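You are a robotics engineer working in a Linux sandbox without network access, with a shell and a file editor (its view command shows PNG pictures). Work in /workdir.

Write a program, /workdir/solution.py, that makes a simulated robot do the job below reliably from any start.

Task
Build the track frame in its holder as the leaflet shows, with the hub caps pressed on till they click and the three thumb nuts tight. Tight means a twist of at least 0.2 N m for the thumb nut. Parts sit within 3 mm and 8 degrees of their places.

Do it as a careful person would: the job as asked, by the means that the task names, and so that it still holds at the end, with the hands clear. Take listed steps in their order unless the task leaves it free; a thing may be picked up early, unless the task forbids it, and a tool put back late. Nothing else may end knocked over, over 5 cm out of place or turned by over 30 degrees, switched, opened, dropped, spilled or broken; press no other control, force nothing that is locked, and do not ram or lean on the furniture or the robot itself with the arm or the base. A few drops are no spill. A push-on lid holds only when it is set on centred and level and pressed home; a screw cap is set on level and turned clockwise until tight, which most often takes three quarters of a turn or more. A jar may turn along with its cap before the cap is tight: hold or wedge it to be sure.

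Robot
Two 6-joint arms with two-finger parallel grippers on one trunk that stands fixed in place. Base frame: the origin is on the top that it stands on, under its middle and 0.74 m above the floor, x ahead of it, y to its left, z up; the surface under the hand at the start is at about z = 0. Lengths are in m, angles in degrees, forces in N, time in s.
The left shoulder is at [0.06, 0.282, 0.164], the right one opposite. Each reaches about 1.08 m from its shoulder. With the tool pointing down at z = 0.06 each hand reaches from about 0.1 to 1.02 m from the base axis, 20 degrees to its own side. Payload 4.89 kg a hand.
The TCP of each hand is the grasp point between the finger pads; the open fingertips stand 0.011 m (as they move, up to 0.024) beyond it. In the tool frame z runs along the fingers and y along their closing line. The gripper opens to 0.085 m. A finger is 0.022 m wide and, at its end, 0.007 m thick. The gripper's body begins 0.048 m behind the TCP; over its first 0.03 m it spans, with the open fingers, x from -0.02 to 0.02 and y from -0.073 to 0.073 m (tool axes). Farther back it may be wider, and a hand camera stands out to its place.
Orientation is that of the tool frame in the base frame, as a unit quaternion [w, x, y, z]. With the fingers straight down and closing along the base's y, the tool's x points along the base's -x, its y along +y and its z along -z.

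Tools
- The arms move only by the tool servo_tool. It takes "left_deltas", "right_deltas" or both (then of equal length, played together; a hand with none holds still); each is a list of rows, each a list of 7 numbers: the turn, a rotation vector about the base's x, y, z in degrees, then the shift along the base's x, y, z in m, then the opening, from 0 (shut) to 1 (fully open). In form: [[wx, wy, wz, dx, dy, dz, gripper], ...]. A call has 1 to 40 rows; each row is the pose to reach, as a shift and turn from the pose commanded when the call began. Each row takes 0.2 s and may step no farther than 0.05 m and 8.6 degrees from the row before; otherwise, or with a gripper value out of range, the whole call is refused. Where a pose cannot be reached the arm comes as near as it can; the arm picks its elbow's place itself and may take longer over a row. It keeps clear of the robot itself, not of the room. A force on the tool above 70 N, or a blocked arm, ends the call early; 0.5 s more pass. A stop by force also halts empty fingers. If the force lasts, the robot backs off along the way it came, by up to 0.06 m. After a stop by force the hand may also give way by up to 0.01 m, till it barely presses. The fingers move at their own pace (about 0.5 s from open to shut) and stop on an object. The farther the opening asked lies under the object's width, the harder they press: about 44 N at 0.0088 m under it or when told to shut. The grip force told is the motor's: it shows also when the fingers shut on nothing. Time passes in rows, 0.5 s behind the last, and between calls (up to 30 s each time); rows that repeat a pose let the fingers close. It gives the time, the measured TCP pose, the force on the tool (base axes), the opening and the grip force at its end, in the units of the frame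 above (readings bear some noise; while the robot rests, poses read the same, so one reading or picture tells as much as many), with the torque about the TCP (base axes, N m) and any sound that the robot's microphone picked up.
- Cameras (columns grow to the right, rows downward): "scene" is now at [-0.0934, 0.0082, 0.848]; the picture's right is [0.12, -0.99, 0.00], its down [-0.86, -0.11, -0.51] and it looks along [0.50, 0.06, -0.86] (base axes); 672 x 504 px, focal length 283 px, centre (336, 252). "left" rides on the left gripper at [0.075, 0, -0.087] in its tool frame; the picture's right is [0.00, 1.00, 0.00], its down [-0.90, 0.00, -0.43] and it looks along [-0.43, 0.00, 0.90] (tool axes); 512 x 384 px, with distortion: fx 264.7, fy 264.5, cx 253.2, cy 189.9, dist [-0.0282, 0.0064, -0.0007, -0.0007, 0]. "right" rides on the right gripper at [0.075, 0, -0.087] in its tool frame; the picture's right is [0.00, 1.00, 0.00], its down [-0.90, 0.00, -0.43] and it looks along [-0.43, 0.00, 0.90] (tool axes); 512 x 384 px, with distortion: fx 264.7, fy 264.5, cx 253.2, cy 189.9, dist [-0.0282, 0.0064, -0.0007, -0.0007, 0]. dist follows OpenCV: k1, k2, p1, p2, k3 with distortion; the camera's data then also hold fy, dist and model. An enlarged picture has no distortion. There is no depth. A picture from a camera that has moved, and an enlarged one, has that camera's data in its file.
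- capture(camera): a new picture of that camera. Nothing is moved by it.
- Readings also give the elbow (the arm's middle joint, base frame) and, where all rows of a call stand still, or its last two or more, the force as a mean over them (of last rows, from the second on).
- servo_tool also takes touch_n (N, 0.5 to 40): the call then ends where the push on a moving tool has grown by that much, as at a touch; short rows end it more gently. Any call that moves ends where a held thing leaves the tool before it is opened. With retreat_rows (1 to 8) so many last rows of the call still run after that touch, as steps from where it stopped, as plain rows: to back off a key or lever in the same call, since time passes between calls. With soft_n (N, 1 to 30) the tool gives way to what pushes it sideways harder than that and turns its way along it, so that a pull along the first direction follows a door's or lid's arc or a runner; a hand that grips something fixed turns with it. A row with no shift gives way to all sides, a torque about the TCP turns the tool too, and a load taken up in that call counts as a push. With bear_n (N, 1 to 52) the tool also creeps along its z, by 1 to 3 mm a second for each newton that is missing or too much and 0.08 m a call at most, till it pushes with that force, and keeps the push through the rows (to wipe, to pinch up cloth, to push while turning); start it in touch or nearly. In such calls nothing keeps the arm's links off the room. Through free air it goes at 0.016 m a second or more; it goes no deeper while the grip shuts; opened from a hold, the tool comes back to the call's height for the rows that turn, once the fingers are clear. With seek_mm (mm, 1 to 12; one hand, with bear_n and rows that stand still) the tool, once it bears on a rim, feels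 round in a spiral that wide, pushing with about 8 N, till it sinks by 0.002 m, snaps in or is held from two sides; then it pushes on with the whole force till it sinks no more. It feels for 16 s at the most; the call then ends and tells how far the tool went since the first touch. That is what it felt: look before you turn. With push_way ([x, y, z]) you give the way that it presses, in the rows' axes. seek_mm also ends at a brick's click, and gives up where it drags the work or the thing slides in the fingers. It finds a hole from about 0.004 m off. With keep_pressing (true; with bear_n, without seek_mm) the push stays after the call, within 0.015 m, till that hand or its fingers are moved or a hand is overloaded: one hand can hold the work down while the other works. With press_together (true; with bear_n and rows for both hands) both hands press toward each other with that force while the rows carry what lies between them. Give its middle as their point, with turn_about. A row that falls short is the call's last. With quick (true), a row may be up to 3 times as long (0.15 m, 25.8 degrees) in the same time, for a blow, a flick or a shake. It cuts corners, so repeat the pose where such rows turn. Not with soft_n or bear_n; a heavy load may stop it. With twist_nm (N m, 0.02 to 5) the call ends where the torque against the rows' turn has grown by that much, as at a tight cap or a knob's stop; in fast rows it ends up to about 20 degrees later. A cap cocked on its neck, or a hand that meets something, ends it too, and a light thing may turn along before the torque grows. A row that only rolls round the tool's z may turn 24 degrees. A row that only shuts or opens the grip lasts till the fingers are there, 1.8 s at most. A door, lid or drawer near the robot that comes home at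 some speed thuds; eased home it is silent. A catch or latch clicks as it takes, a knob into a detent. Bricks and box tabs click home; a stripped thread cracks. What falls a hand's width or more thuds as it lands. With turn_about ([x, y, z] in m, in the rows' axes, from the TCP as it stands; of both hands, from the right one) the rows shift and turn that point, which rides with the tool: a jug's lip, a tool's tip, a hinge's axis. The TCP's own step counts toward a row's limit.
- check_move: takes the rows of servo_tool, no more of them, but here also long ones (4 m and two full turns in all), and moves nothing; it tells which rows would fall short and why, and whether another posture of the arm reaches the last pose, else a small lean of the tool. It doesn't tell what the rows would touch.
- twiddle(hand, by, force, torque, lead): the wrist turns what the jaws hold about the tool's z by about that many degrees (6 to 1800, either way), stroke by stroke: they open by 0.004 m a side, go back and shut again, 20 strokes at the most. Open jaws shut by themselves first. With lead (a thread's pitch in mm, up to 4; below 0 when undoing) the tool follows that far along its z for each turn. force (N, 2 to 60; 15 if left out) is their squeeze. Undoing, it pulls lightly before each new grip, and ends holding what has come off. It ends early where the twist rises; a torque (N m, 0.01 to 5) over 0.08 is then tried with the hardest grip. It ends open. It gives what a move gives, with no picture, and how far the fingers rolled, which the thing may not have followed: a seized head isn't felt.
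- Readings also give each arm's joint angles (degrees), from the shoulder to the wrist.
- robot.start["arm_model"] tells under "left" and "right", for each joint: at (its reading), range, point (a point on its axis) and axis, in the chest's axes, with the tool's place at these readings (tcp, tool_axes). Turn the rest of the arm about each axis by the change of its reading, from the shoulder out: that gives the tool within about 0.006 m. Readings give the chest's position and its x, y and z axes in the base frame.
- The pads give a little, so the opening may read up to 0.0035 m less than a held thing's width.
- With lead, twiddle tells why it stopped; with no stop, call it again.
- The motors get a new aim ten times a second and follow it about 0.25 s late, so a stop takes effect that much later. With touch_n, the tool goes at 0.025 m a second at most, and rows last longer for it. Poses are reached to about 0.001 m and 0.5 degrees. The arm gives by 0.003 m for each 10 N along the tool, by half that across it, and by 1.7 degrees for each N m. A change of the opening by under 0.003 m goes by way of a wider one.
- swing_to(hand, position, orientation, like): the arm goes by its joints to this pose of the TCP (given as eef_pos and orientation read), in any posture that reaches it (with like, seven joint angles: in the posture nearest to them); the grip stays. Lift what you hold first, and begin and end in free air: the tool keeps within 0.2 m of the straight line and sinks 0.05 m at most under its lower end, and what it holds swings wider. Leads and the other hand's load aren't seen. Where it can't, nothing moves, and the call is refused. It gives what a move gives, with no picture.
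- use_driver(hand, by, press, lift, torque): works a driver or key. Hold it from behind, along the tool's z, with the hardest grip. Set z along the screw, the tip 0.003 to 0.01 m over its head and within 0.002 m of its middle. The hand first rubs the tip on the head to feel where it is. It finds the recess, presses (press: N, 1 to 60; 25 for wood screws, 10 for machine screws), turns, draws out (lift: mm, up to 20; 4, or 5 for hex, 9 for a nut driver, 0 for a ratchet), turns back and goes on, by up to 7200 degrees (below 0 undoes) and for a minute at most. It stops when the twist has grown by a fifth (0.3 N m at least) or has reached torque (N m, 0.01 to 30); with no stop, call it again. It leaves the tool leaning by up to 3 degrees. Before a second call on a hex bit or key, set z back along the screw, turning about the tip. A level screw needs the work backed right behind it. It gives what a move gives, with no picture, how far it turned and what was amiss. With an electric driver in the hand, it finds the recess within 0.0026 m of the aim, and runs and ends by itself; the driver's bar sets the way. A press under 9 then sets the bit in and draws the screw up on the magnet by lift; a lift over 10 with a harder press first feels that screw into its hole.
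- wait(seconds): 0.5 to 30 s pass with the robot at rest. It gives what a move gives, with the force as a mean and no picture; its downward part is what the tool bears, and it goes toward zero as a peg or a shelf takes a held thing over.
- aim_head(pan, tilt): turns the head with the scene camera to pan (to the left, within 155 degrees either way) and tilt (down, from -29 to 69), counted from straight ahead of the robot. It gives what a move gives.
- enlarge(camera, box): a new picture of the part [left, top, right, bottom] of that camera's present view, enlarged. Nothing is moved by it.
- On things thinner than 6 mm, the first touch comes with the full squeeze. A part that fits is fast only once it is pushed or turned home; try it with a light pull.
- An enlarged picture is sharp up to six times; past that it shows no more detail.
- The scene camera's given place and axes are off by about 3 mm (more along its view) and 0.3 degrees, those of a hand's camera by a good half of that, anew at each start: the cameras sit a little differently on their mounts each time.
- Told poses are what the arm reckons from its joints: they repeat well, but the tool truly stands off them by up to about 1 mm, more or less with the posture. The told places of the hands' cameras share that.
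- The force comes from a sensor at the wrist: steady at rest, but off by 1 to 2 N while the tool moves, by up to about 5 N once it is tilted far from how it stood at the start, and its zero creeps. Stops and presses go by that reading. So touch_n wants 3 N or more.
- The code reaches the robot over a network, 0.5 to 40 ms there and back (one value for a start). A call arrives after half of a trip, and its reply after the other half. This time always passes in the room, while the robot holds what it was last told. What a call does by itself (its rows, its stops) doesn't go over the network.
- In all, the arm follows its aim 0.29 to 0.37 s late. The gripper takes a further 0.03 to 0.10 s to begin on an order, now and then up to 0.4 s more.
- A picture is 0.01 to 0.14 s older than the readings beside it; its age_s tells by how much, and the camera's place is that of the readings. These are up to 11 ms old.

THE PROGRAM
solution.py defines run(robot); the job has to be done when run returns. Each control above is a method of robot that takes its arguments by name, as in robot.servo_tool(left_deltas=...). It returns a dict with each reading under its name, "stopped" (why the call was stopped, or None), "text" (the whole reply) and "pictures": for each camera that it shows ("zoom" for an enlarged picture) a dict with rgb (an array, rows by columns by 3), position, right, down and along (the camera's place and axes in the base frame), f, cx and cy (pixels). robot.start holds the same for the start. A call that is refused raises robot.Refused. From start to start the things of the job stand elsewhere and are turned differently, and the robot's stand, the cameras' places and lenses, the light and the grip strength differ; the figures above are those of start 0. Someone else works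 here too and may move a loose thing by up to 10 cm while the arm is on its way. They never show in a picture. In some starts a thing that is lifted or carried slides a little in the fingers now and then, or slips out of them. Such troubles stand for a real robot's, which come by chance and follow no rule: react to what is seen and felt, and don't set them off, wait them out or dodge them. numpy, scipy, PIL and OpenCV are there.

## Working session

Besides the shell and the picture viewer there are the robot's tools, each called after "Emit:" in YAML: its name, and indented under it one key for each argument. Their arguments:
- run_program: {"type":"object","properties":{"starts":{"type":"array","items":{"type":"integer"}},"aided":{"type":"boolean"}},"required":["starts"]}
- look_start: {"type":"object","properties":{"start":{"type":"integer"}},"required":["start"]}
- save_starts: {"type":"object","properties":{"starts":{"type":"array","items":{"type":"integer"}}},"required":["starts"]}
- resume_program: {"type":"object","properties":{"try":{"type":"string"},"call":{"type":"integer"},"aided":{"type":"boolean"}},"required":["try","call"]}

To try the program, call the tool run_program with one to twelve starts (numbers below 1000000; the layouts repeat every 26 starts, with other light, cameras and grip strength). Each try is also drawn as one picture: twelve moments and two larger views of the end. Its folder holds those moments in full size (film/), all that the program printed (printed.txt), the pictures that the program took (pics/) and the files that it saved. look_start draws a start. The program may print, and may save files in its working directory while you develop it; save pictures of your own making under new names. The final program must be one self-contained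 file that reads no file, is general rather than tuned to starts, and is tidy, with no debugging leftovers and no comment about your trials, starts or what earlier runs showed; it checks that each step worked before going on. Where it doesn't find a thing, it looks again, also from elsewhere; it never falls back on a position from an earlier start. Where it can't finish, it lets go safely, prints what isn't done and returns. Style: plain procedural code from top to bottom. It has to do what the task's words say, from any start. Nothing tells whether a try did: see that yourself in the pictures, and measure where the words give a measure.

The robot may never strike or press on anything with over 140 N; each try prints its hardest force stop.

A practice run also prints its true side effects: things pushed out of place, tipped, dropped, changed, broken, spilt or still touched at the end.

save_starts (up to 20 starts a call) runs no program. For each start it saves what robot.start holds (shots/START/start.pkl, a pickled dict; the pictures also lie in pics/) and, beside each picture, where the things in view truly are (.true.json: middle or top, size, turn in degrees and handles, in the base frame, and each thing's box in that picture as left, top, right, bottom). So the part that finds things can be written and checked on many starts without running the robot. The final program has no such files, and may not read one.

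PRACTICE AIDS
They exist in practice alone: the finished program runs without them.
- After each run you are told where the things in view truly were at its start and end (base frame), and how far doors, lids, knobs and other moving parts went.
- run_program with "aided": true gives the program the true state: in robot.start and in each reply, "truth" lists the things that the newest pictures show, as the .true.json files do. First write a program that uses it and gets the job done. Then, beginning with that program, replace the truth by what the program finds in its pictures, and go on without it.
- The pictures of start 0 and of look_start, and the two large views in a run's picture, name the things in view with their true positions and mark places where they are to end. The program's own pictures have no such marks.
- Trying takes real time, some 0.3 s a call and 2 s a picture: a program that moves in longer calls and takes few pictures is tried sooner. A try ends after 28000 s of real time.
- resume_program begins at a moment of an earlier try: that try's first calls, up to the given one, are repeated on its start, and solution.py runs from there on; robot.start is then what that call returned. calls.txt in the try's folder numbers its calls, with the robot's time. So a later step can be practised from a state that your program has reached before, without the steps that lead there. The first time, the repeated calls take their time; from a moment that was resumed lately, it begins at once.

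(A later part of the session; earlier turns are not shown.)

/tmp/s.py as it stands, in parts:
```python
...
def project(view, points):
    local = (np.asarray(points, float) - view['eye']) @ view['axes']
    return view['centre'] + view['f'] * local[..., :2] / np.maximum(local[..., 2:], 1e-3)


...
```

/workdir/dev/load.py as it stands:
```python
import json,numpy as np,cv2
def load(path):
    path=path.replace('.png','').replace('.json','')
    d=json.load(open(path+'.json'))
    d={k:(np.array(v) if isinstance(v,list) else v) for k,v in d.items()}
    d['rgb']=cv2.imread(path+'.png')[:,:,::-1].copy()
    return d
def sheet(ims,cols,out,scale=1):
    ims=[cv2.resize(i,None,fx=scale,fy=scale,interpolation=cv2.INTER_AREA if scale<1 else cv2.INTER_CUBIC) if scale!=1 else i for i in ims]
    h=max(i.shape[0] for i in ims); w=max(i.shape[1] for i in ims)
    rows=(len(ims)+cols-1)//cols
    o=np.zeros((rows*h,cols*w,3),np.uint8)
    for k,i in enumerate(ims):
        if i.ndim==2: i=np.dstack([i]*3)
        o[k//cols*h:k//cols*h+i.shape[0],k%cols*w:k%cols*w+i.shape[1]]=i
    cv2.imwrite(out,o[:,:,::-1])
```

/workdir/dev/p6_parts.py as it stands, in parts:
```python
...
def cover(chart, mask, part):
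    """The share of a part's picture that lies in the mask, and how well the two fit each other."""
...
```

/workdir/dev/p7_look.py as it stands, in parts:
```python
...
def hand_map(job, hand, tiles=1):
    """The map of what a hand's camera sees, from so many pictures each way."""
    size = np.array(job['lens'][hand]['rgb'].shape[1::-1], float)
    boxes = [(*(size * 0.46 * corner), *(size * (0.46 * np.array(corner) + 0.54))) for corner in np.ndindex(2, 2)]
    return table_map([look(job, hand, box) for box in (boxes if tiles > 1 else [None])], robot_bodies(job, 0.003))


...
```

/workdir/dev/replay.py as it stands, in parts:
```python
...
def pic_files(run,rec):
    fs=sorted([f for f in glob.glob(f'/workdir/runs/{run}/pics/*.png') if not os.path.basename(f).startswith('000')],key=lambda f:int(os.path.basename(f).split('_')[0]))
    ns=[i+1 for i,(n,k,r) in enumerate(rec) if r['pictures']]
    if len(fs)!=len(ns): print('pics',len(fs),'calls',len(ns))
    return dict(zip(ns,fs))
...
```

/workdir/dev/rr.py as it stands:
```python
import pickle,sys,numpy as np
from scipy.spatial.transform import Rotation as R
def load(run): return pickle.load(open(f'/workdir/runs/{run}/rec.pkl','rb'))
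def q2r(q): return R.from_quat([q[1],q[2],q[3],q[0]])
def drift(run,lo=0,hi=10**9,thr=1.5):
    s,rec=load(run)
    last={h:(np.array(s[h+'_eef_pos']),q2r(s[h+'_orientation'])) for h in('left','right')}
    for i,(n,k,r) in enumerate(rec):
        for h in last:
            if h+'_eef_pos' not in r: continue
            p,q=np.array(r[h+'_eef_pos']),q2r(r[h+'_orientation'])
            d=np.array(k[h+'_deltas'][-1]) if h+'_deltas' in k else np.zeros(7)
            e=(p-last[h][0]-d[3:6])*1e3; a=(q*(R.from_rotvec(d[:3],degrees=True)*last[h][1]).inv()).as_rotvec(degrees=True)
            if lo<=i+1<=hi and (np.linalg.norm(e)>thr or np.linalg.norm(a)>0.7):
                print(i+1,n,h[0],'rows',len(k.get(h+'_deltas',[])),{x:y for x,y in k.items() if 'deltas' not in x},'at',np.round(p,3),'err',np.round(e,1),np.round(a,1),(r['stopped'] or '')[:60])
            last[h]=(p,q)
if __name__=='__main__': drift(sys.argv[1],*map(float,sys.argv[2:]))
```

Emit:
resume_program:
  try: "012_start0"
  call: 436
  aided: true

```text
start 0: the program ran to its end; ended at 745 s after 85 calls; force stops 0; side effects: none; picture: runs/018_start0/film.png
truly, at the start (base frame, m): black track roller middle [0.511, 0.226, 0.012], turned -131.0 degrees; black track roller middle [0.411, 0.298, 0.012], turned -173.0 degrees; black track roller middle [0.345, 0.522, 0.012], turned 50.0 degrees; black track roller middle [0.659, 0.226, 0.012], turned -81.0 degrees; black track roller middle [0.534, 0.469, 0.012], turned -179.0 degrees; yellow top roller middle [0.276, 0.176, 0.012], turned -157.0 degrees; yellow top roller middle [0.182, 0.165, 0.012], turned 25.0 degrees; idler wheel middle [0.234, 0.274, 0.012], turned -142.0 degrees; red sprocket middle [0.217, 0.082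, 0.012], turned 156.0 degrees; spacer sleeve middle [0.415, -0.416, 0.013], turned 109.0 degrees; outer plate middle [0.509, 0.045, 0.015], turned -105.0 degrees; thumb nut middle [0.503, -0.141, 0.007], turned -118.0 degrees; thumb nut middle [0.51, -0.195, 0.007], turned -13.0 degrees; thumb nut middle [0.522, -0.287, 0.007], turned 5.0 degrees; hub cap middle [0.259, -0.448, 0.008], turned -44.0 degrees; hub cap middle [0.27, -0.349, 0.008], turned -15.0 degrees
truly, at the end (base frame, m): black track roller middle [0.335, -0.038, 0.032], turned -134.0 degrees; black track roller middle [0.335, 0.05, 0.032], turned -169.0 degrees; black track roller middle [0.335, 0.006, 0.032], turned 95.0 degrees; black track roller middle [0.335, 0.138, 0.032], turned -131.0 degrees; black track roller middle [0.335, 0.094, 0.032], turned -174.0 degrees; yellow top roller middle [0.375, 0.003, 0.032], turned 4.0 degrees; idler wheel middle [0.355, 0.202, 0.032], turned -110.0 degrees; red sprocket middle [0.355, -0.102, 0.032], turned 148.0 degrees; outer plate middle [0.355, 0.051, 0.048], turned -90.0 degrees; thumb nut middle [0.503, -0.141, 0.007], turned -118.0 degrees; thumb nut middle [0.51, -0.195, 0.007], turned -13.0 degrees; thumb nut middle [0.365, -0.045, 0.058], turned 152.0 degrees; hub cap middle [0.354, 0.202, 0.052], turned -43.0 degrees; hub cap middle [0.355, -0.102, 0.052], turned -15.0 degrees; track frame middle [0.355, 0.05, 0.036], turned -90.0 degrees; plate rest middle [0.51, 0.045, 0.006], turned -105.0 degrees
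M 0.05 F [0.1, 0.6, 0.0] None  [(-45.0, 0.062)]
M 0.03 F [0.7, 1.0, 0.1] None  [(16.0, 0.061)]
M 0.04 F [0.2, 0.5, 0.7] None  [(77.0, 0.061)]
M 0.05 F [-0.5, 0.5, 0.1] None  [(138.0, 0.06)]
M 0.05 F [0.1, 0.2, 0.4] None  [(-161.0, 0.059)]
M 0.04 F [-0.4, 0.2, 0.5] None  [(-100.0, 0.058)]
M 0.25 F [-0.1, 0.6, 0.7] None  [(157.0, 0.058)]
M 0.29 F [0.5, 0.3, 0.2] None  [(156.0, 0.058)]
M 0.3 F [-0.3, 0.7, 0.5] None  [(155.0, 0.058)]
M 0.32 F [-0.3, 1.0, 0.4] None  [(154.0, 0.058)]
M 0.35 F [0.0, 0.4, 0.5] None  [(153.0, 0.058)]
M 0.37 F [0.2, -1.0, -0.1] None  [(152.0, 0.058)]
left 2 [np.True_, True, True]
```

```bash
cd /workdir; grep -n "do_step" runs/012_start2/log.txt | tail -4 | cut -c1-120; awk '/do_step \(.nut., \(10, 0\)/{f=1} f' runs/012_start2/log.txt | grep -v "twist_nm" | cut -c1-250 | head -40
```

```text
251: 606.5 #423 do_step ('plate', (0, 0), 45) True ================ 
506:1371.7 #874 do_step ('nut', (10, -95), 51) True ================ cpu66.6
640:1838.6 #1105 do_step ('nut', (10, 0), 51) True ================ cpu15.9
877:2429.5 #1638 do_step ('nut', (10, 95), 51) False ================ cpu115.7
1838.6 #1105 do_step ('nut', (10, 0), 51) True ================ cpu15.9
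1843.9 #1114 update_parts n17 missing['nut'] unsure [] 
1843.9 #1114 survey missing['nut']  
1849.9 #1115 go_to_see right [124.0, 36.0, 12.0] [0.18, 0.0, 0.16, -29.99, 38.01] 
1849.9 #1119 update_parts n17 missing['nut'] unsure [] 
1857.7 #1121 go_to_see left [207.0, 362.0, 12.0] [0.26, 0.33, 0.16, -30.0, 38.0] 
1857.7 #1125 update_parts n17 missing['nut'] unsure [] 
1864.5 #1127 go_to_see right [168.0, -283.0, 12.0] [0.22, -0.25, 0.16, 30.0, 38.01] 
1864.5 #1131 update_parts n17 missing['nut'] unsure [] 
1868.3 #1132 go_to_see right [136.0, -28.0, 12.0] [0.2, -0.03, 0.16, 0.02, 38.01] 
1868.3 #1136 update_parts n17 missing['nut'] unsure [] 
1876.2 #1138 go_to_see left [496.0, 180.0, 12.0] [0.51, 0.19, 0.17, 30.0, 20.0] 
1876.2 #1142 update_parts n17 missing['nut'] unsure [] 
1878.3 #1143 go_to_see left [504.0, 115.0, 12.0] [0.52, 0.12, 0.17, 30.0, 20.0] 
1878.3 #1147 update_parts n17 missing['nut'] unsure [] 
1885.1 #1149 go_to_see right [219.0, -317.0, 12.0] [0.22, -0.3, 0.17, 90.02, 20.01] 
1885.1 #1153 update_parts n17 missing['nut'] unsure [] 
1889.0 #1154 go_to_see right [506.0, 67.0, 12.0] [0.52, 0.07, 0.17, 30.01, 20.0] 
1889.0 #1158 update_parts n17 missing['nut'] unsure [] 
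1896.4 #1160 go_to_see left [214.0, 313.0, 12.0] [0.25, 0.26, 0.16, -60.01, 38.01] 
1896.4 #1164 update_parts n17 missing['nut'] unsure [] 
1899.1 #1165 go_to_see left [224.0, 100.0, 12.0] [0.22, 0.09, 0.27, -90.0, 20.01] 
1899.1 #1169 update_parts n17 missing['nut'] unsure [] 
1903.9 #1170 go_to_see left [508.0, 19.0, 12.0] [0.52, 0.03, 0.17, 30.0, 20.01] 
1903.9 #1174 update_parts n17 missing['nut'] unsure [] 
1907.9 #1175 go_to_see left [159.0, 60.0, 12.0] [0.22, 0.06, 0.16, -0.0, 38.01] 
1907.9 #1179 update_parts n17 missing['nut'] unsure [] 
1913.5 #1180 go_to_see left [333.0, 624.0, 12.0] [0.42, 0.62, 0.25, -0.0, 38.01] 
1913.5 #1184 update_parts n17 missing['nut'] unsure [] 
1920.6 #1186 go_to_see right [510.0, -35.0, 12.0] [0.47, -0.06, 0.17, 30.01, -0.01] 
1920.6 #1190 update_parts n17 missing['nut'] unsure [] 
1924.2 #1191 go_to_see right [224.0, -18.0, 12.0] [0.3, 0.02, 0.25, 30.0, 37.99] 
1924.2 #1195 update_parts n17 missing['nut'] unsure [] 
1928.5 #1196 go_to_see right [512.0, -88.0, 12.0] [0.53, -0.09, 0.17, 0.0, 20.0] 
1928.5 #1200 update_parts n18 missing['nut'] unsure ['sleeve[413.1, -260.7, 12.5]?'] 
1932.1 #1201 go_to_see right [413.1, -260.7, 12.5] [0.44, -0.26, 0.09, 0.0, 20.0] 
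1932.1 #1203 fit_standing nut[422.1, -276.2, 15.0] share0.29 n191 moved[8.9, -15.5, 2.5] 
1937.5 #1204 go_to_see right [413.1, -260.7, 12.5] [0.44, -0.27, 0.09, 150.01, -14.99] 
1937.5 #1205 update_parts n18 missing['nut'] unsure ['sleeve[408.0, -306.9, 12.5]?'] 
1937.5 #1205 examine DISMISSED sleeve[413.1, -260.7, 12.5]? 
```

```bash
cd /workdir
grep -n "\[23[0-9]\.[0-9], -[789][0-9]\|\[24[0-9]\.[0-9], -[789][0-9]\|\[22[0-9]\.[0-9], -[789][0-9]" runs/012_start2/log.txt | cut -c1-200 | head; grep -n calibrate runs/012_start2/log.txt | cut -c1-200; cat dev/p5_map.py
```

```text
29:  78.4 #64 update_parts n16 missing['roller', 'idler', 'nut'] unsure ['nut[234.3, -77.7, 7.0]?'] 
40: 106.3 #82 update_parts n16 missing['roller', 'idler', 'nut'] unsure ['nut[234.3, -77.7, 7.0]?'] 
48: 126.2 #96 update_parts n16 missing['roller', 'idler', 'nut'] unsure ['nut[234.3, -77.7, 7.0]?'] 
58: 157.6 #117 update_parts n16 missing['roller', 'idler', 'nut'] unsure ['nut[234.3, -77.7, 7.0]?'] 
60: 163.6 #122 update_parts n18 missing['nut'] unsure ['nut[234.3, -77.7, 7.0]?'] 
63: 174.9 #126 update_parts n18 missing['nut'] unsure ['nut[234.3, -77.7, 7.0]?'] 
74: 202.8 #145 update_parts n18 missing['nut'] unsure ['nut[234.3, -77.7, 7.0]?'] 
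85: 228.2 #163 update_parts n18 missing['nut'] unsure ['nut[234.3, -77.7, 7.0]?'] 
93: 247.0 #177 update_parts n18 missing['nut'] unsure ['nut[234.3, -77.7, 7.0]?'] 
104: 271.4 #195 update_parts n18 missing['nut'] unsure ['nut[234.3, -77.7, 7.0]?'] 
1:  20.5 #19 calibrate left True mount[0.9, -0.2, 2.2] frame[305.6, 99.6, 0.0] yaw0.12 
2:  35.3 #29 calibrate right True mount[0.7, -1.6, -1.9] frame[305.1, 100.0, 0.0] yaw-0.06 

# ---------------------------------------------------------------- the table from above
# A map is a picture of one level, 1 mm to the pixel, whose rows run along x and whose columns run along y.

LEVEL = np.eye(3)[:2]
COLOURED = dict(red=['sprocket'], yellow=['top roller', 'nut'], dark=['roller', 'cap', 'sleeve', 'idler'])
BOARD = [box_between((-50, -75, 0), (50, 75, 8))] + [box_between((22, y - 4, 8), (32, y + 4, 19)) for y in (-45, 0, 45)]
HOLDER = [box_between((-61, -198, 0), (61, 198, 12)), box_between((-29, -186, 12), (29, 186, 20))] + [
    box_between((-44, y - 15, 12), (44, y + 15, 20)) for y in (-66, 66)]
RESTS = [box_between((-36, y - 6, -15), (36, y + 6, -3)) for y in (-63, 63)]
MAP_CORNER, MAP_SIZE, MAP_Z = np.array([-0.15, -0.85]), (1100, 1700), 0.012
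MAP_X, MAP_Y = np.meshgrid(*[corner + np.arange(size, dtype=np.float32) * np.float32(MM)
                             for corner, size in zip(MAP_CORNER.tolist(), MAP_SIZE)], indexing='ij')


def alike(kind):
    """The kinds that have this kind's colour."""
    return next((kinds for kinds in COLOURED.values() if kind in kinds), [kind])


def disc(width):
    return cv2.getStructuringElement(cv2.MORPH_ELLIPSE, (width, width))


def opened(mask, width):
    return cv2.morphologyEx(mask.astype(np.uint8), cv2.MORPH_OPEN, disc(width)) > 0


def closed(mask, width):
    return cv2.morphologyEx(mask.astype(np.uint8), cv2.MORPH_CLOSE, disc(width)) > 0


def largest_patch(mask):
    count, labels, stats, _ = cv2.connectedComponentsWithStats(mask.astype(np.uint8))
    return labels == 1 + stats[1:, cv2.CC_STAT_AREA].argmax() if count > 1 else mask


def under(box, margin=0.0):
    """The map's pixels that lie under a level box."""
    middle, axes, half = box
    x, y = MAP_X - np.float32(middle[0]), MAP_Y - np.float32(middle[1])
    return np.all([np.abs(x * np.float32(axes[0, k]) + y * np.float32(axes[1, k])) < half[k] + margin for k in (0, 1)], 0)


def paint_out(mask, view, points):
    """Clears the part of a picture's mask that the convex body with these points covers."""
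    points = points[(points - view['eye']) @ view['axes'][:, 2] > 0.01]
    if len(points) > 2:
        pixels = np.clip(project(view, points), -20000, 20000)
        cv2.fillConvexPoly(mask, cv2.convexHull(np.round(pixels).astype(np.int32)), 0)


def robot_bodies(job, margin):
    """Convex clouds of points that cover the robot as it stands."""
    ball = unit(surface_points(box_between((-1, -1, -1), (1, 1, 1)), 0.5 * MM))
    bodies = [surface_points(box, 0.02) for box in HEAD_POST]
    for hand in SIDE:
        for a, b, radius in posture(hand, aimed(job, hand)[None])['links'][1:]:
            bodies.append(np.vstack([a + share * (b - a) + (radius + 0.008) * ball for share in np.linspace(0, 1, 6)]))
        rim = circle(base_of(hand), 1, 24)[0] - base_of(hand)
        bodies.append(base_of(hand) + np.vstack([rim * 0.076, rim * 0.076 + UP * 0.02, rim * 0.062 + UP * 0.22]))
        for middle, axes, half in finger_boxes(float(reading(job, hand, 'finger_gap'))) + palm_boxes()[:2]:
            bodies.append(surface_points(placed((middle, axes, half + margin), *measured(job, hand)), 0.01))
    return bodies


def table_map(views, bodies):
    """Lays views from one place onto the map. That is a view too; 'clear' tells what the bodies do not hide."""
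    eye = views[0]['eye']
    chart = dict(rgb=np.zeros((*MAP_SIZE, 3), np.uint8), clear=np.zeros(MAP_SIZE, bool), eye=eye, f=(eye[2] - MAP_Z) / MM,
                 axes=np.array([[0, 1, 0], [1, 0, 0], [0, 0, -1.0]]), centre=(eye[:2] - MAP_CORNER)[::-1] / MM)
    for view in views:
        lens = np.array([[view['f'], 0, view['centre'][0]], [0, view['f'], view['centre'][1]], [0, 0, 1]])
        warp = lens @ view['axes'].T @ np.column_stack([(0, MM, 0), (MM, 0, 0), (*MAP_CORNER, MAP_Z) - view['eye']])
        mask = np.full(view['rgb'].shape[:2], 255, np.uint8)
        for body in bodies:
            paint_out(mask, view, body)
        way = dict(M=warp, dsize=MAP_SIZE[::-1], flags=cv2.INTER_LINEAR | cv2.WARP_INVERSE_MAP)
        ahead = warp[2, 0] * np.arange(MAP_SIZE[1]) + warp[2, 1] * np.arange(MAP_SIZE[0])[:, None] + warp[2, 2] > 0.02
        shown = (cv2.warpPerspective(np.full_like(mask, 255), **way) == 255) & ahead
        chart['rgb'][shown] = cv2.warpPerspective(view['rgb'], **way)[shown]
        chart['clear'] |= (cv2.warpPerspective(mask, **way) == 255) & ahead
    chart['clear'] &= np.hypot(MAP_X - eye[0], MAP_Y - eye[1]) < 1.3 * eye[2]
    return dict(chart, **colour_classes(chart['rgb'], chart['clear']))


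def colour_classes(image, clear):
    """Masks of the map by colour. Tints are taken against the blue table's, which cancels the light's own."""
    logs = np.log(cv2.GaussianBlur(image, (0, 0), 0.8).astype(np.float32) + 12)
    light, red, green = logs.mean(2), logs[..., 0] - logs[..., 2], logs[..., 1] - logs[..., 2]
    bluish = clear & (red < -0.15) & (green - red < 0.4)
    if not bluish.any():
        bluish = clear | True
    light, red, green = (tint - np.median(tint[bluish][::7]) for tint in (light, red, green))
    blue = clear & (np.abs(red) < 0.2) & (np.abs(green - red / 2) < 0.07) & (light > -0.9)
    weight = cv2.blur(blue.astype(np.float32), (101, 101))
    local = light - cv2.blur(light * blue, (101, 101)) / np.maximum(weight, 0.05)
    masks = dict(table=blue & (local > -0.6), dark=local < -0.6, red=(red > 1.0) & (green < 0.45 * red),
                 yellow=(red > np.where(local < -0.9, 1.1, 1.45)) & (green > 0.55 * red),
                 wood=opened((red > 0.7) & (red < 1.55) & (green > 0.5 * red) & (local > -0.9), 5),
                 white=(red > 0.25) & (red < 0.85) & (local > 0.1))
    return {name: mask & clear for name, mask in masks.items()}


def best_rectangle(score, size, border):
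    """The pixel and yaw of the rectangle (mm) whose inside stands out most against its border, and by how much."""
    small = cv2.resize(score.astype(np.float32), None, fx=1 / 4, fy=1 / 4, interpolation=cv2.INTER_AREA)
    span = int(np.hypot(*size) / 8 + border / 2)
    x, y = np.mgrid[-span:span + 1, -span:span + 1] * 4.0
    best = (-np.inf, None, None)
    for yaw in np.arange(-90, 90, 2.0):
        c, s, _ = heading(yaw)
        beyond = np.maximum(np.abs(c * x + s * y) - size[0] / 2, np.abs(c * y - s * x) - size[1] / 2)
        within = np.clip(0.5 - beyond / 4, 0, 1)
        around = (beyond < border) * (1 - within)
        found = cv2.filter2D(small, -1, within / within.sum() - around / around.sum(), borderType=cv2.BORDER_CONSTANT)
        if found.max() > best[0]:
            best = found.max(), np.array(np.unravel_index(found.argmax(), found.shape)), yaw
    return best[1][::-1] * 4 + 1.5, best[2], best[0]


def find_frame(chart):
    """The frame is the dark strip on the white holder; its pins tell which way round it lies."""
    pixel, yaw, _ = best_rectangle(-1.0 * chart['white'], (58, 330), 14)
    tries = []
    for axes in (turn(UP, yaw + more) for more in (-1, 0, 1, 179, 180, 181)):
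        spans = axes.T[:2] * ((0.012,), (0.021,))
        tries.append((*best_place([chart], PINS, onto_level(chart, pixel, 0.02) * (1, 1, 0), axes, spans, 0.001), axes))
    middle, score, axes = max(tries, key=lambda found: found[1])
    fit = fit_body([chart], PINS, middle, axes, LEVEL * 0.002, [UP], (2.0, 1.5, 1.0))
    return (fit['middle'], fit['axes']) if score > 0.46 else None


def find_leaflet(job, chart):
    """The leaflet's sloping face and the stand behind it, from the line on which its foot meets the table."""
    beyond = (MAP_X > job['frame'][0][0] + 0.075) & (MAP_X < job['table'][1][0] - 0.03) & under(table_box(job), -0.01)
    sheet = largest_patch(opened(closed(chart['white'] & beyond, 9), 15))
    columns = np.flatnonzero(sheet.any(0))
    if len(columns) < 200:
        return []
    middle = columns[len(columns) // 6:-len(columns) // 6]
    foot = sheet[:, middle].argmax(0)
    half = len(middle) // 2
    slope = np.median((foot[-half:] - foot[:half]) / (middle[-half:] - middle[:half]))
    start = np.median(foot - slope * middle)
    along = columns[sheet[np.round(start + slope * columns + 6).astype(int), columns]]
    column = (along.min() + along.max()) / 2
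    origin = onto_level(chart, (column, start + slope * column), 0) - (0.002, 0, 0)
    axes = turn(UP, -np.degrees(np.arctan(slope)))
    return [placed(box_between((-2, -213, -5), (9, 213, 308)), origin, axes @ turn((0, 1, 0), 29.4)),
            placed(box_between((60, -213, 0), (195, 213, 100)), origin, axes),
            placed(box_between((120, -213, 0), (195, 213, 210)), origin, axes)]


def table_box(job):
    low, high = job['table']
    return box_between((*low / MM, -20), (*high / MM, 0))


def find_fixtures(job, chart):
    """Finds the table's edges, the wall and the bench beside it, the leaflet and the parts board."""
    x, y, _ = job['frame'][0]
    limits = []
    for k, band, least in ((0, np.abs(MAP_Y - y) < 0.42, 0.3), (1, np.abs(MAP_X - x - 0.1) < 0.14, 0.7)):
        share = (chart['table'] & band).sum(1 - k) / np.maximum((chart['clear'] & band).sum(1 - k), 40)
        limits.append(MAP_CORNER[k] + np.flatnonzero(np.convolve(share > least, np.ones(9), 'same') > 6)[[0, -1]] * MM)
    job['table'] = low, high = np.array(limits).T
    wall, side = high[0] / MM + 5, low[1] / MM
    job['room'] = STAND + [
        box_between((wall, -1500, 0), (wall + 300, 1500, 1500)),
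        box_between((0, side - 600, 0), (wall, side - 30, 15)),
        box_between((200, side - 600, 0), (wall, side - 130, 110)),
        box_between((wall - 240, side - 600, 0), (wall, side - 110, 330))]
    job['leaflet'] = find_leaflet(job, chart) or job['leaflet']
    pixel, yaw, contrast = best_rectangle(chart['wood'] & under(table_box(job), -0.01), (100, 150), 10)
    if contrast > 0.4:
        job['board'] = [placed(box, onto_level(chart, pixel, 0.008) * (1, 1, 0), turn(UP, yaw)) for box in BOARD]
```

```bash
cd /workdir; cat dev/dv.py dev/replay.py; cat dev/p2_edges.py
```

```text
import glob,json,os
from load import load,sheet
_src=''.join(open(f).read() for f in sorted(glob.glob(os.path.dirname(os.path.abspath(__file__))+'/p[0-9]*_*.py')))
exec(compile(_src,'sol','exec'))
def lv(path):
    p=load(path)
    A=np.stack([p['right'],p['down'],p['along']],1); u,_,vt=np.linalg.svd(A)
    rgb=p['rgb']; f=p['f']; c=np.array([p['cx'],p['cy']])-0.5
    if 'dist' in p:
        K=np.array([[f,0,c[0]],[0,p['fy'],c[1]],[0,0,1]]); K2=K.copy(); K2[1,1]=f
        rgb=cv2.undistort(rgb,K,p['dist'],None,K2)
    return dict(rgb=rgb,eye=p['position'],axes=u@vt,f=f,centre=c)
def draw(view,shape,m,a,col=(0,255,0),im=None,scale=1):
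    im=cv2.resize(view['rgb'],None,fx=scale,fy=scale,interpolation=cv2.INTER_CUBIC) if im is None else im
    _,px,_=outline(view,shape,m,a if np.ndim(a)==2 else axes_along(a))
    for u,v in np.round((px+0.5)*scale-0.5).astype(int): im[v:v+1,u:u+1]=col
    return im
def crop(view,im,m,half,scale=1,out=None):
    u,v=(project(view,m)+.5)*scale; r=int(half*view['f']/np.linalg.norm(m-view['eye'])*scale)
    c=cv2.getRectSubPix(im,(2*r,2*r),(float(round(u))+.5,float(round(v))+.5))
    return cv2.resize(c,(out,out),interpolation=cv2.INTER_NEAREST if out>2*r else cv2.INTER_AREA) if out else c
"""replay.py run upto [solution file]: runs a solution on recorded replies until call `upto`; leaves job in namespace"""
import pickle,glob,os,sys,cv2,numpy as np
class Stop(Exception): pass
def pic_files(run,rec):
    fs=sorted([f for f in glob.glob(f'/workdir/runs/{run}/pics/*.png') if not os.path.basename(f).startswith('000')],key=lambda f:int(os.path.basename(f).split('_')[0]))
    ns=[i+1 for i,(n,k,r) in enumerate(rec) if r['pictures']]
    if len(fs)!=len(ns): print('pics',len(fs),'calls',len(ns))
    return dict(zip(ns,fs))
class Rep:
    class Refused(Exception): pass
    def __init__(s,run,upto):
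        s.dir=f'/workdir/runs/{run}'; s.start,s.rec=pickle.load(open(s.dir+'/rec.pkl','rb')); s.i=0; s.upto=upto; s.files=pic_files(run,s.rec)
    def __getattr__(s,name):
        def g(**k):
            if s.i>=s.upto: raise Stop()
            n,k0,r=s.rec[s.i]; s.i+=1
            if n!=name: raise RuntimeError(f'diverged at {s.i}: {n} vs {name}')
            r=dict(r); r['pictures']={c:dict(p,rgb=cv2.imread(s.files[s.i])[...,::-1].copy()) for c,p in r['pictures'].items()}
            return r
        return g
def replay(run,upto,src):
    text=open(src).read().partition('# ======== development only')[0]
    G={}; exec(compile(text,src,'exec'),G); keep={}
    nj=G['new_job']
    def new_job(r): keep['job']=nj(r); return keep['job']
    G['new_job']=new_job
    try: G['run'](Rep(run,upto))
    except Stop: pass
    return G,keep['job']

# ---------------------------------------------------------------- pictures and edges
# A view is a dict: rgb, eye (the camera's place), axes (columns right, down, along), f and centre.

WIDEST_SHIFT = 120


def project(view, points):
    local = (np.asarray(points, float) - view['eye']) @ view['axes']
    return view['centre'] + view['f'] * local[..., :2] / np.maximum(local[..., 2:], 1e-3)


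def rays(view, pixels):
    flat = (np.asarray(pixels, float) - view['centre']) / view['f']
    return np.concatenate([flat, np.ones_like(flat[..., :1])], -1) @ view['axes'].T


def onto_level(view, pixels, z):
    ray = rays(view, pixels)
    return view['eye'] + ray * (z - view['eye'][2]) / ray[..., 2:]


def inside(view, pixels, margin=0):
    rows, columns = view['rgb'].shape[:2]
    return ((pixels[..., 0] >= margin) & (pixels[..., 0] <= columns - 1 - margin)
            & (pixels[..., 1] >= margin) & (pixels[..., 1] <= rows - 1 - margin))


def pick_pixels(image, pixels):
    pixels = np.asarray(pixels, np.float32)
    return cv2.remap(image, pixels[..., 0], pixels[..., 1], cv2.INTER_LINEAR, borderMode=cv2.BORDER_REPLICATE)


def gradients(view):
    if 'gradients' not in view:
        image = np.sqrt(cv2.GaussianBlur(view['rgb'].astype(np.float32), (0, 0), 1.0) + 4)
        view['gradients'] = [cv2.Sobel(image, cv2.CV_32F, 1 - k, k, scale=1 / 8) for k in (0, 1)]
    return view['gradients']


def edge_strength(gx, gy, nx, ny):
    """How strong an edge with this normal is; edges that run another way count for little."""
    across = np.sqrt(((gx * nx + gy * ny) ** 2).mean(-1))
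    along = np.sqrt(((gy * nx - gx * ny) ** 2).mean(-1))
    return np.maximum(across - 0.6 * along, 0)


def hidden_by_box(eye, points, box):
    """Whether the line from the eye to each point passes through a box (middle, axes, half sizes)."""
    middle, axes, half = box
    start = (eye - middle) @ axes
    step = (points - eye) @ axes
    step = np.where(np.abs(step) < 1e-9, 1e-9, step)
    a, b = (-half - start) / step, (half - start) / step
    enter, leave = np.minimum(a, b).max(-1), np.maximum(a, b).min(-1)
    return (enter < leave) & (enter < 1) & (leave > 0)


def circle(middle, radius, count):
    angles = np.linspace(0, 2 * np.pi, count, endpoint=False)
    out = np.column_stack([np.cos(angles), np.sin(angles), 0 * angles])
    return middle + radius * out, np.cross(UP, out)


def segment(start, end, spacing):
    run = np.subtract(end, start, dtype=float)
    shares = np.linspace(0.1, 0.9, int(np.linalg.norm(run) / spacing) + 2)[:, None]
    return start + shares * run, np.tile(unit(run), (len(shares), 1))


def outline(view, shape, middle, axes):
    """The edges of a body that this view shows: points, their pixels and their normals there."""
    foot = middle - axes[:, 2] * shape['height'] / 2 * MM
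    eye = (view['eye'] - foot) @ axes / MM
    pieces = [circle((0, 0, z), r, int(np.clip(r * 7, 32, 84))) for z, r in shape.get('rings', ())]
    pieces += [circle((x, y, z), r, 20) for x, y, z, r in shape.get('marks', ())]
    pieces += [segment(a, b, shape['spacing']) for a, b in shape.get('lines', ())]
    for z0, z1, r in shape.get('sides', ()):
        away = np.hypot(eye[0], eye[1])
        for sign in (-1, 1) if away > 1.3 * r else ():
            out = r * heading(np.degrees(np.arctan2(eye[1], eye[0]) + sign * np.arccos(r / away)))
            pieces.append(segment(out + UP * z0, out + UP * z1, 0.9))
    points, tangents = (np.vstack(column) for column in zip(*pieces))
    march = points + np.geomspace(0.8, 60, 22)[:, None, None] * unit(eye - points)
    z, r = march[..., 2], np.hypot(march[..., 0], march[..., 1])
    seen = np.ones(len(points), bool)
    for z0, z1, inner, outer in shape.get('solid', ()):
        seen &= ~((z > z0 + 0.05) & (z < z1 - 0.05) & (r > inner + 0.9 * (inner > 0)) & (r < outer - 0.25)).any(0)
    points, tangents = foot + points @ axes.T * MM, tangents @ axes.T
    for box in view.get('blocks', ()):
        seen &= ~hidden_by_box(view['eye'], points, box)
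    pixels = project(view, points)
    along = project(view, points + tangents * 1e-4) - pixels
    normals = np.stack([-along[:, 1], along[:, 0]], 1) / (np.linalg.norm(along, axis=1, keepdims=True) + 1e-9)
    seen &= inside(view, pixels, 3)
    return points[seen], pixels[seen], normals[seen]


def coarser(view, middle, grain):
    """The view with pixels of about grain (m) at this place, if its own are finer."""
    factor = int(grain * view['f'] / np.linalg.norm(middle - view['eye']) + 0.5)
    if factor <= 1:
        return view
    if factor not in view:
        rows, columns = np.array(view['rgb'].shape[:2]) // factor
        rgb = cv2.resize(view['rgb'][:rows * factor, :columns * factor], (columns, rows), interpolation=cv2.INTER_AREA)
        view[factor] = dict(rgb=rgb, eye=view['eye'], axes=view['axes'], f=view['f'] / factor,
                            centre=(view['centre'] + 0.5) / factor - 0.5, blocks=view.get('blocks', ()))
    return view[factor]


def match_map(view, pixels, normals, reach):
    """How much edge an outline finds in the picture for every shift of up to reach pixels."""
    if 'directed' not in view:
        gx, gy = gradients(view)
        maps = [edge_strength(gx, gy, np.float32(np.cos(a)), np.float32(np.sin(a))) for a in np.arange(8) * np.pi / 8]
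        view['directed'] = [cv2.copyMakeBorder(cv2.GaussianBlur(m / (m + np.float32(0.1)), (0, 0), 0.8),
                                               *[WIDEST_SHIFT] * 4, cv2.BORDER_CONSTANT) for m in maps]
    bins = np.round(np.arctan2(normals[:, 1], normals[:, 0]) / (np.pi / 8)).astype(int) % 8
    total = np.zeros((2 * reach + 1, 2 * reach + 1), np.float32)
    for (u, v), k in zip(np.round(pixels).astype(int) + WIDEST_SHIFT - reach, bins):
        total += view['directed'][k][v:v + 2 * reach + 1, u:u + 2 * reach + 1]
    return total


def best_place(views, shape, middle, axes, spans, grain=0.0004):
    """Tries the body at all shifts within spans (rows, m, either way). Returns the best middle and its score."""
    steps = [np.linspace(-1, 1, 2 * int(np.linalg.norm(span) / grain + 0.5) + 1) for span in spans]
    shifts = np.stack(np.meshgrid(*steps), -1).reshape(-1, len(spans)) @ np.array(spans)
    score, count = np.zeros(len(shifts)), 0
    for view in views:
        view = coarser(view, middle, grain)
        points, pixels, normals = outline(view, shape, middle, axes)
        if len(points) >= 12:
            moves = np.round(project(view, points.mean(0) + shifts) - project(view, points.mean(0))).astype(int)
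            reach = min(np.abs(moves).max(), WIDEST_SHIFT)
            moves = np.clip(moves, -reach, reach) + reach
            score += match_map(view, pixels, normals, reach)[moves[:, 1], moves[:, 0]]
            count += len(points)
    return (middle + shifts[score.argmax()], score.max() / count) if count else (middle, 0.0)


def nearest_edges(view, pixels, normals, reach):
    """For each point the offset along its normal to the likeliest edge, and that edge's strength."""
    offsets = np.arange(-np.ceil(reach) - 1, np.ceil(reach) + 2)
    across = pixels[:, None] + offsets[None, :, None] * normals[:, None]
    gx, gy = (pick_pixels(g, across) for g in gradients(view))
    strength = edge_strength(gx, gy, normals[:, 0, None, None], normals[:, 1, None, None])
    before, here, after = strength[:, :-2], strength[:, 1:-1], strength[:, 2:]
    peak = np.where((here >= before) & (here > after), here, 0)
    best = (peak / (peak + 0.1) * np.exp(-(offsets[1:-1] / reach) ** 2)).argmax(1)
    rows = np.arange(len(pixels))
    a, b, c = before[rows, best], here[rows, best], after[rows, best]
    fine = np.clip(0.5 * (a - c) / np.minimum(a - 2 * b + c, -1e-9), -0.5, 0.5)
    return offsets[1:-1][best] + fine, peak[rows, best]


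def fit_body(views, shape, middle, axes, shifts, turns=(), reaches=(1.0, 0.7, 0.5, 0.35, 0.3)):
    """Moves a body until its outline lies on the edges in the views.

    shifts (m) and turns (rotation vectors, degrees) hold, as rows, the changes that are likely.
    Returns a dict: middle, axes, the share of the outline that was found and the count of its points.
    """
    shifts, turns = np.reshape(shifts, (-1, 3)), np.radians(np.reshape(turns, (-1, 3)))
    fit = dict(middle=middle, axes=axes, share=0.0, count=0)
    amounts = np.zeros(len(shifts) + len(turns))
    for reach in reaches:
        rows, gaps, weights, found = [], [], [], []
        for view in views:
            points, pixels, normals = outline(view, shape, fit['middle'], fit['axes'])
            if len(points) < 8:
                continue
            scale = view['f'] / np.linalg.norm(points.mean(0) - view['eye'])
            span = max(reach * MM * scale, 1.5)
            offset, strength = nearest_edges(view, pixels, normals, span)
            slope = np.stack([((project(view, points + e * 1e-5) - pixels) * normals).sum(1) for e in np.eye(3)], 1) / 1e-5
            rows.append(np.hstack([slope @ shifts.T, np.cross(points - fit['middle'], slope) @ turns.T]) / scale)
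            gaps.append(offset / scale)
            weights.append(strength / (strength + 0.06) / (1 + (offset / (0.5 * span)) ** 2))
            found.append(np.clip(strength / 0.06, 0, 1) * (np.abs(offset) < max(0.3 * MM * scale, 1.0)))
        if not rows:
            return dict(fit, share=0.0, count=0)
        rows, gaps, weights = np.vstack(rows), np.concatenate(gaps), np.concatenate(weights) / (0.5 * MM) ** 2
        normal = rows.T @ (rows * weights[:, None]) + np.eye(len(amounts))
        amounts += np.linalg.solve(normal, rows.T @ (weights * gaps) - amounts)
        fit = dict(middle=middle + amounts[:len(shifts)] @ shifts, share=float(np.concatenate(found).mean()),
                   axes=Rotation.from_rotvec(amounts[len(shifts):] @ turns).as_matrix() @ axes, count=len(gaps))
    return fit
```

```bash
cd /workdir; grep -n "2[234][0-9]\.[0-9], -[6789][0-9]\.[0-9]" runs/012_start2/log.txt | grep -v "update_parts" | cut -c1-220 | head -30; echo; awk '/do_step \(.nut., \(10, 0\)/{f=1} f' runs/012_start4/log.txt | grep -v "twist_nm\|update_parts" | cut -c1-220 | head -50
```

```text
155: 374.1 #276 survey missing['idler', 'nut'] sprocket[18.9, -277.4, 11.8] nut[244.0, -223.3, 7.0] nut[434.2, -50.3, 7.0] cap[165.4, -20.1, 7.5] cap[397.6, -132.7, 7.5] nut[234.3, -77.7, 7.0]? sleeve[186.0, 447.1, 12.5]
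253: 611.0 #432 survey missing['nut'] nut[244.0, -223.3, 7.0] nut[433.2, -51.5, 7.0] nut[234.3, -77.7, 7.0]? sleeve[58.0, -8.1, 6.0][0.5, 0.87, 0.0]? 
274: 669.6 #484 go_to_see left [234.3, -77.7, 7.0] [0.25, -0.06, 0.09, 60.0, 20.0] 
275: 669.6 #486 fit_standing nut[234.8, -79.0, 7.0] share0.40 n194 moved[0.5, -1.3, -0.0] 
276: 675.2 #487 go_to_see left [234.3, -77.7, 7.0] [0.23, -0.05, 0.09, -90.01, -15.0] 
277: 675.2 #488 fit_any_way nut[236.5, -79.4, 9.9][-0.59, 0.01, 0.81] share0.74 n375 
279: 685.6 #490 reach_over nut[236.5, -79.4, 9.9][-0.59, 0.01, 0.81] ('right', [0.224, -0.079, 0.028, 0.0, -35.0], np.float64(0.042)) 
280: 685.6 #492 fit_standing nut[241.6, -78.8, 7.0] share0.43 n193 moved[5.1, 0.5, -2.9] 
281: 688.5 #493 go_to_see right [236.5, -79.4, 9.9] [0.26, -0.08, 0.09, 0.04, 20.01] 
282: 688.5 #494 fit_any_way nut[235.9, -78.8, 9.6][-0.56, -0.0, 0.83] share0.76 n386 
284: 688.5 #494 examine DISMISSED nut[236.5, -79.4, 9.9][-0.59, 0.01, 0.81] 
336: 820.1 #599 go_to_see right [223.0, -77.0, 12.0] [0.23, -0.08, 0.27, -0.01, 20.0] 
529:1466.2 #924 go_to_see left [232.0, -79.0, 12.0] [0.24, -0.06, 0.09, 59.99, 20.01] 
530:1466.2 #926 fit_standing nut[234.9, -78.7, 7.0] share0.47 n195 moved[2.9, 0.3, -5.0] 
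532:1466.2 #926 examine DISMISSED top roller[232.0, -79.0, 12.0] 
745:2102.0 #1348 go_to_see right [233.6, -79.1, 7.0] [0.24, -0.06, 0.09, 60.0, 20.0] 
746:2102.0 #1350 fit_standing nut[234.2, -78.7, 7.0] share0.51 n194 moved[0.6, 0.4, -0.0] 
747:2107.4 #1351 go_to_see right [233.6, -79.1, 7.0] [0.23, -0.05, 0.09, -90.0, -15.0] 
748:2107.4 #1352 fit_any_way nut[235.9, -79.0, 9.8][-0.57, 0.02, 0.82] share0.75 n376 
749:2114.3 #1354 reach_over nut[235.9, -79.0, 9.8][-0.57, 0.02, 0.82] ('right', [0.223, -0.079, 0.028, 0.0, -35.0], np.float64(0.042)) 
750:2114.3 #1356 fit_standing nut[242.0, -78.7, 7.0] share0.41 n193 moved[6.2, 0.3, -2.7] 
751:2117.1 #1357 go_to_see right [235.9, -79.0, 9.8] [0.26, -0.08, 0.09, -0.0, 20.0] 
752:2117.1 #1358 fit_any_way nut[235.8, -79.0, 9.8][-0.56, 0.03, 0.83] share0.72 n386 
754:2117.1 #1358 examine DISMISSED nut[235.9, -79.0, 9.8][-0.57, 0.02, 0.82] 

 853.2 #586 do_step ('nut', (10, 0), 51) True ================ cpu3.1
 863.0 #587 reach_over nut[104.1, 20.0, 7.0] ('right', [0.11, 0.025, 0.027, -140.0, -24.0], np.float64(0.042)) 
 863.0 #589 fit_standing nut[104.1, 18.4, 7.0] share0.81 n187 moved[-0.0, -1.5, 0.0] 
 873.8 #592 go_to_see right [104.1, 20.0, 7.0] [0.13, -0.02, 0.08, -59.96, 38.03] 
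 873.8 #593 fit_any_way nut[104.6, 18.9, 7.5] share0.78 n383 
 873.8 #593 examine DISMISSED nut[104.1, 20.0, 7.0] 
 873.8 #593 pick_up nut None None cpu3.7
 881.0 #602 survey missing['nut'] cap[72.0, -42.2, 7.5]? sleeve[611.6, -175.9, 6.0][0.97, 0.26, 0.0]? roller[113.0, 27.0, 12.0] 
 889.6 #603 go_to_see left [128.0, 38.0, 12.0] [0.21, 0.04, 0.25, -179.98, -0.01] 
 895.3 #608 go_to_see left [203.0, 398.0, 12.0] [0.23, 0.34, 0.16, -59.98, 37.99] 
 902.3 #614 go_to_see right [204.0, -331.0, 12.0] [0.24, -0.28, 0.16, 60.02, 38.0] 
 905.6 #619 go_to_see right [611.6, -175.9, 6.0] [0.58, -0.24, 0.14, 60.03, -15.01] 
 905.6 #621 fit_standing nut[595.7, -170.7, 7.0] share0.25 n188 moved[-15.9, 5.2, 1.0] 
 907.7 #622 go_to_see right [611.6, -175.9, 6.0] [0.61, -0.25, 0.14, 90.03, -15.01] 
 907.7 #623 examine DISMISSED sleeve[611.6, -175.9, 6.0][0.97, 0.26, 0.0]? 
 915.8 #625 go_to_see left [538.0, 58.0, 12.0] [0.55, 0.06, 0.17, 0.01, 20.01] 
 918.0 #630 go_to_see left [546.0, -39.0, 12.0] [0.56, -0.04, 0.17, 0.01, 20.01] 
 920.7 #635 go_to_see left [540.0, 156.0, 12.0] [0.55, 0.16, 0.17, 0.02, 20.01] 
 926.3 #640 go_to_see left [436.0, 13.0, 12.0] [0.38, -0.02, 0.16, -149.98, 38.02] 
 931.9 #645 go_to_see left [548.0, -86.0, 12.0] [0.56, -0.09, 0.17, 0.0, 20.0] 
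 936.8 #650 go_to_see left [539.0, 204.0, 12.0] [0.51, 0.26, 0.16, 120.0, 37.99] 
 944.2 #657 go_to_see left [550.0, -133.0, 12.0] [0.56, -0.14, 0.17, -30.0, 20.0] 
 953.0 #663 go_to_see right [463.1, -340.6, 12.5] [0.49, -0.34, 0.09, 0.02, 19.99] 
 953.0 #665 fit_standing nut[450.6, -358.6, 7.0] share0.29 n168 moved[-12.5, -18.0, -5.5] 
 957.6 #666 go_to_see right [463.1, -340.6, 12.5] [0.48, -0.32, 0.09, -120.0, -15.02] 
 957.6 #667 examine DISMISSED sleeve[463.1, -340.6, 12.5]? 
 964.6 #669 go_to_see left [542.0, 247.0, 12.0] [0.56, 0.25, 0.17, 0.0, 20.0] 
 970.7 #675 go_to_see right [553.0, -178.0, 12.0] [0.57, -0.18, 0.17, 0.01, 20.0] 
 974.0 #680 go_to_see right [454.4, -230.5, 6.0] [0.48, -0.23, 0.09, 0.01, 20.0] 
 974.0 #682 fit_standing nut[441.7, -243.9, 15.0] share0.35 n164 moved[-12.8, -13.4, 9.0] 
 978.7 #683 go_to_see right [454.4, -230.5, 6.0] [0.47, -0.21, 0.09, -120.01, -15.0] 
 978.7 #684 examine DISMISSED sleeve[454.4, -230.5, 6.0][-0.5, 0.87, 0.0]? 
 986.7 #686 go_to_see left [47.0, 78.0, 12.0] [0.15, 0.08, 0.14, 0.01, 54.0] 
 990.1 #691 go_to_see left [95.0, -49.0, 12.0] [0.15, -0.02, 0.16, 30.0, 38.0] 
 998.8 #697 go_to_see right [47.0, -78.0, 12.0] [0.19, -0.08, 0.22, 0.01, 53.99] 
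1008.1 #703 go_to_see left [15.0, 107.0, 12.0] [0.16, 0.11, 0.22, -180.0, -14.99] 
1014.0 #708 go_to_see left [245.0, 336.0, 12.0] [0.28, 0.28, 0.16, -60.0, 38.0] 
1022.2 #714 go_to_see right [16.0, -108.0, 12.0] [0.08, -0.11, 0.16, 0.0, 38.0] 
1026.5 #720 go_to_see right [58.6, 18.8, 6.0] [0.11, 0.02, 0.08, 0.0, 38.0] 
1026.5 #722 fit_standing nut[41.2, 17.6, 7.0] share0.44 n181 moved[-17.4, -1.2, 1.0] 
1035.4 #725 go_to_see right [58.6, 18.8, 6.0] [0.12, 0.05, 0.14, -150.0, -15.01] 
1035.4 #726 examine DISMISSED sleeve[58.6, 18.8, 6.0][1.0, 0.0, 0.0]? 
1046.8 #728 go_to_see left [39.0, 292.0, 12.0] [0.09, 0.2, 0.14, -59.99, 54.0] 
1053.8 #734 go_to_see right [245.0, -345.0, 12.0] [0.3, -0.31, 0.16, 30.0, 38.0] 
1057.9 #747 survey missing['nut'] top roller[104.0, 18.0, 12.0] 
1066.3 #748 go_to_see left [128.0, 38.0, 12.0] [0.21, 0.04, 0.25, 179.99, -0.01] 
1072.9 #753 go_to_see left [204.0, 401.0, 12.0] [0.26, 0.37, 0.16, -30.0, 38.0] 
1079.8 #759 go_to_see right [203.0, -328.0, 12.0] [0.23, -0.27, 0.16, 60.0, 38.01] 
1086.7 #765 go_to_see left [538.0, 58.0, 12.0] [0.55, 0.06, 0.17, 0.0, 20.0] 
1089.0 #770 go_to_see left [546.0, -39.0, 12.0] [0.56, -0.04, 0.17, 0.0, 20.0] 
```

```bash
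cd /workdir/dev; cat > jj.py <<'E'
"""job helpers for offline work"""
import pickle,gzip,sys
from dv import *
import rr,replay as rp
def jobs(run): return pickle.load(open(f'/workdir/runs/{run}/jobs.pkl','rb'))
class Pics:
    """serves recorded replies from a call number on"""
    def __init__(s,run,at):
        s.start,s.rec=rr.load(run); s.files=rp.pic_files(run,s.rec); s.i=at
    def __getattr__(s,name):
        def g(**k):
            n,k0,r=s.rec[s.i]; s.i+=1
            assert n==name,(s.i,n,name)
            r=dict(r); r['pictures']={c:dict(p,rgb=cv2.imread(s.files[s.i])[...,::-1].copy()) for c,p in r['pictures'].items()}
            return r
        return g
def getjob(run,call,tag):
    j=pickle.loads(gzip.decompress(jobs(run)[call,tag])); j['robot']=Pics(run,call); return j
E
python3 - <<'E'
from jj import *
ims=[]
for run,c,h,m in (('012_start2',490,'right',(.2359,-.0788,.0096)),('012_start4',587,'right',(.1041,.0184,.007))):
    j=getjob(run,c,'examine'); ch=hand_map(j,h); m=np.array(m)
    part=dict(kind='nut',middle=m,axes=np.eye(3))
    print({k:round(cover(ch,ch[k],part)[0],2) for k in('clear','yellow','red','wood','white','table','dark')})
    raw=cv2.imread(j['robot'].files[c+1])
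    u,v=project(ch,m).astype(int); print(ch['rgb'][v-3:v+4,u+5:u+9].reshape(-1,3).mean(0))
    sl=np.s_[v-96:v+96,u-128:u+128]
    a=ch['rgb'][sl][...,::-1]; b=np.zeros_like(a); b[ch['clear'][sl]]=60; b[ch['table'][sl]]=(255,0,0); b[ch['wood'][sl]]=(0,100,150); b[ch['yellow'][sl]]=(0,255,255)
    ims.append(np.hstack([raw,np.vstack([a,b])]))
cv2.imwrite('/tmp/a.png',np.vstack(ims))
E
```

```text
{'clear': np.float64(0.14), 'yellow': np.float64(0.0), 'red': np.float64(0.0), 'wood': np.float64(0.04), 'white': np.float64(0.0), 'table': np.float64(0.04), 'dark': np.float64(0.09)}
[119.          85.78571429  22.25      ]
{'clear': np.float64(1.0), 'yellow': np.float64(0.01), 'red': np.float64(0.0), 'wood': np.float64(0.19), 'white': np.float64(0.57), 'table': np.float64(0.04), 'dark': np.float64(0.25)}
[215.32142857 208.89285714 153.92857143]
```

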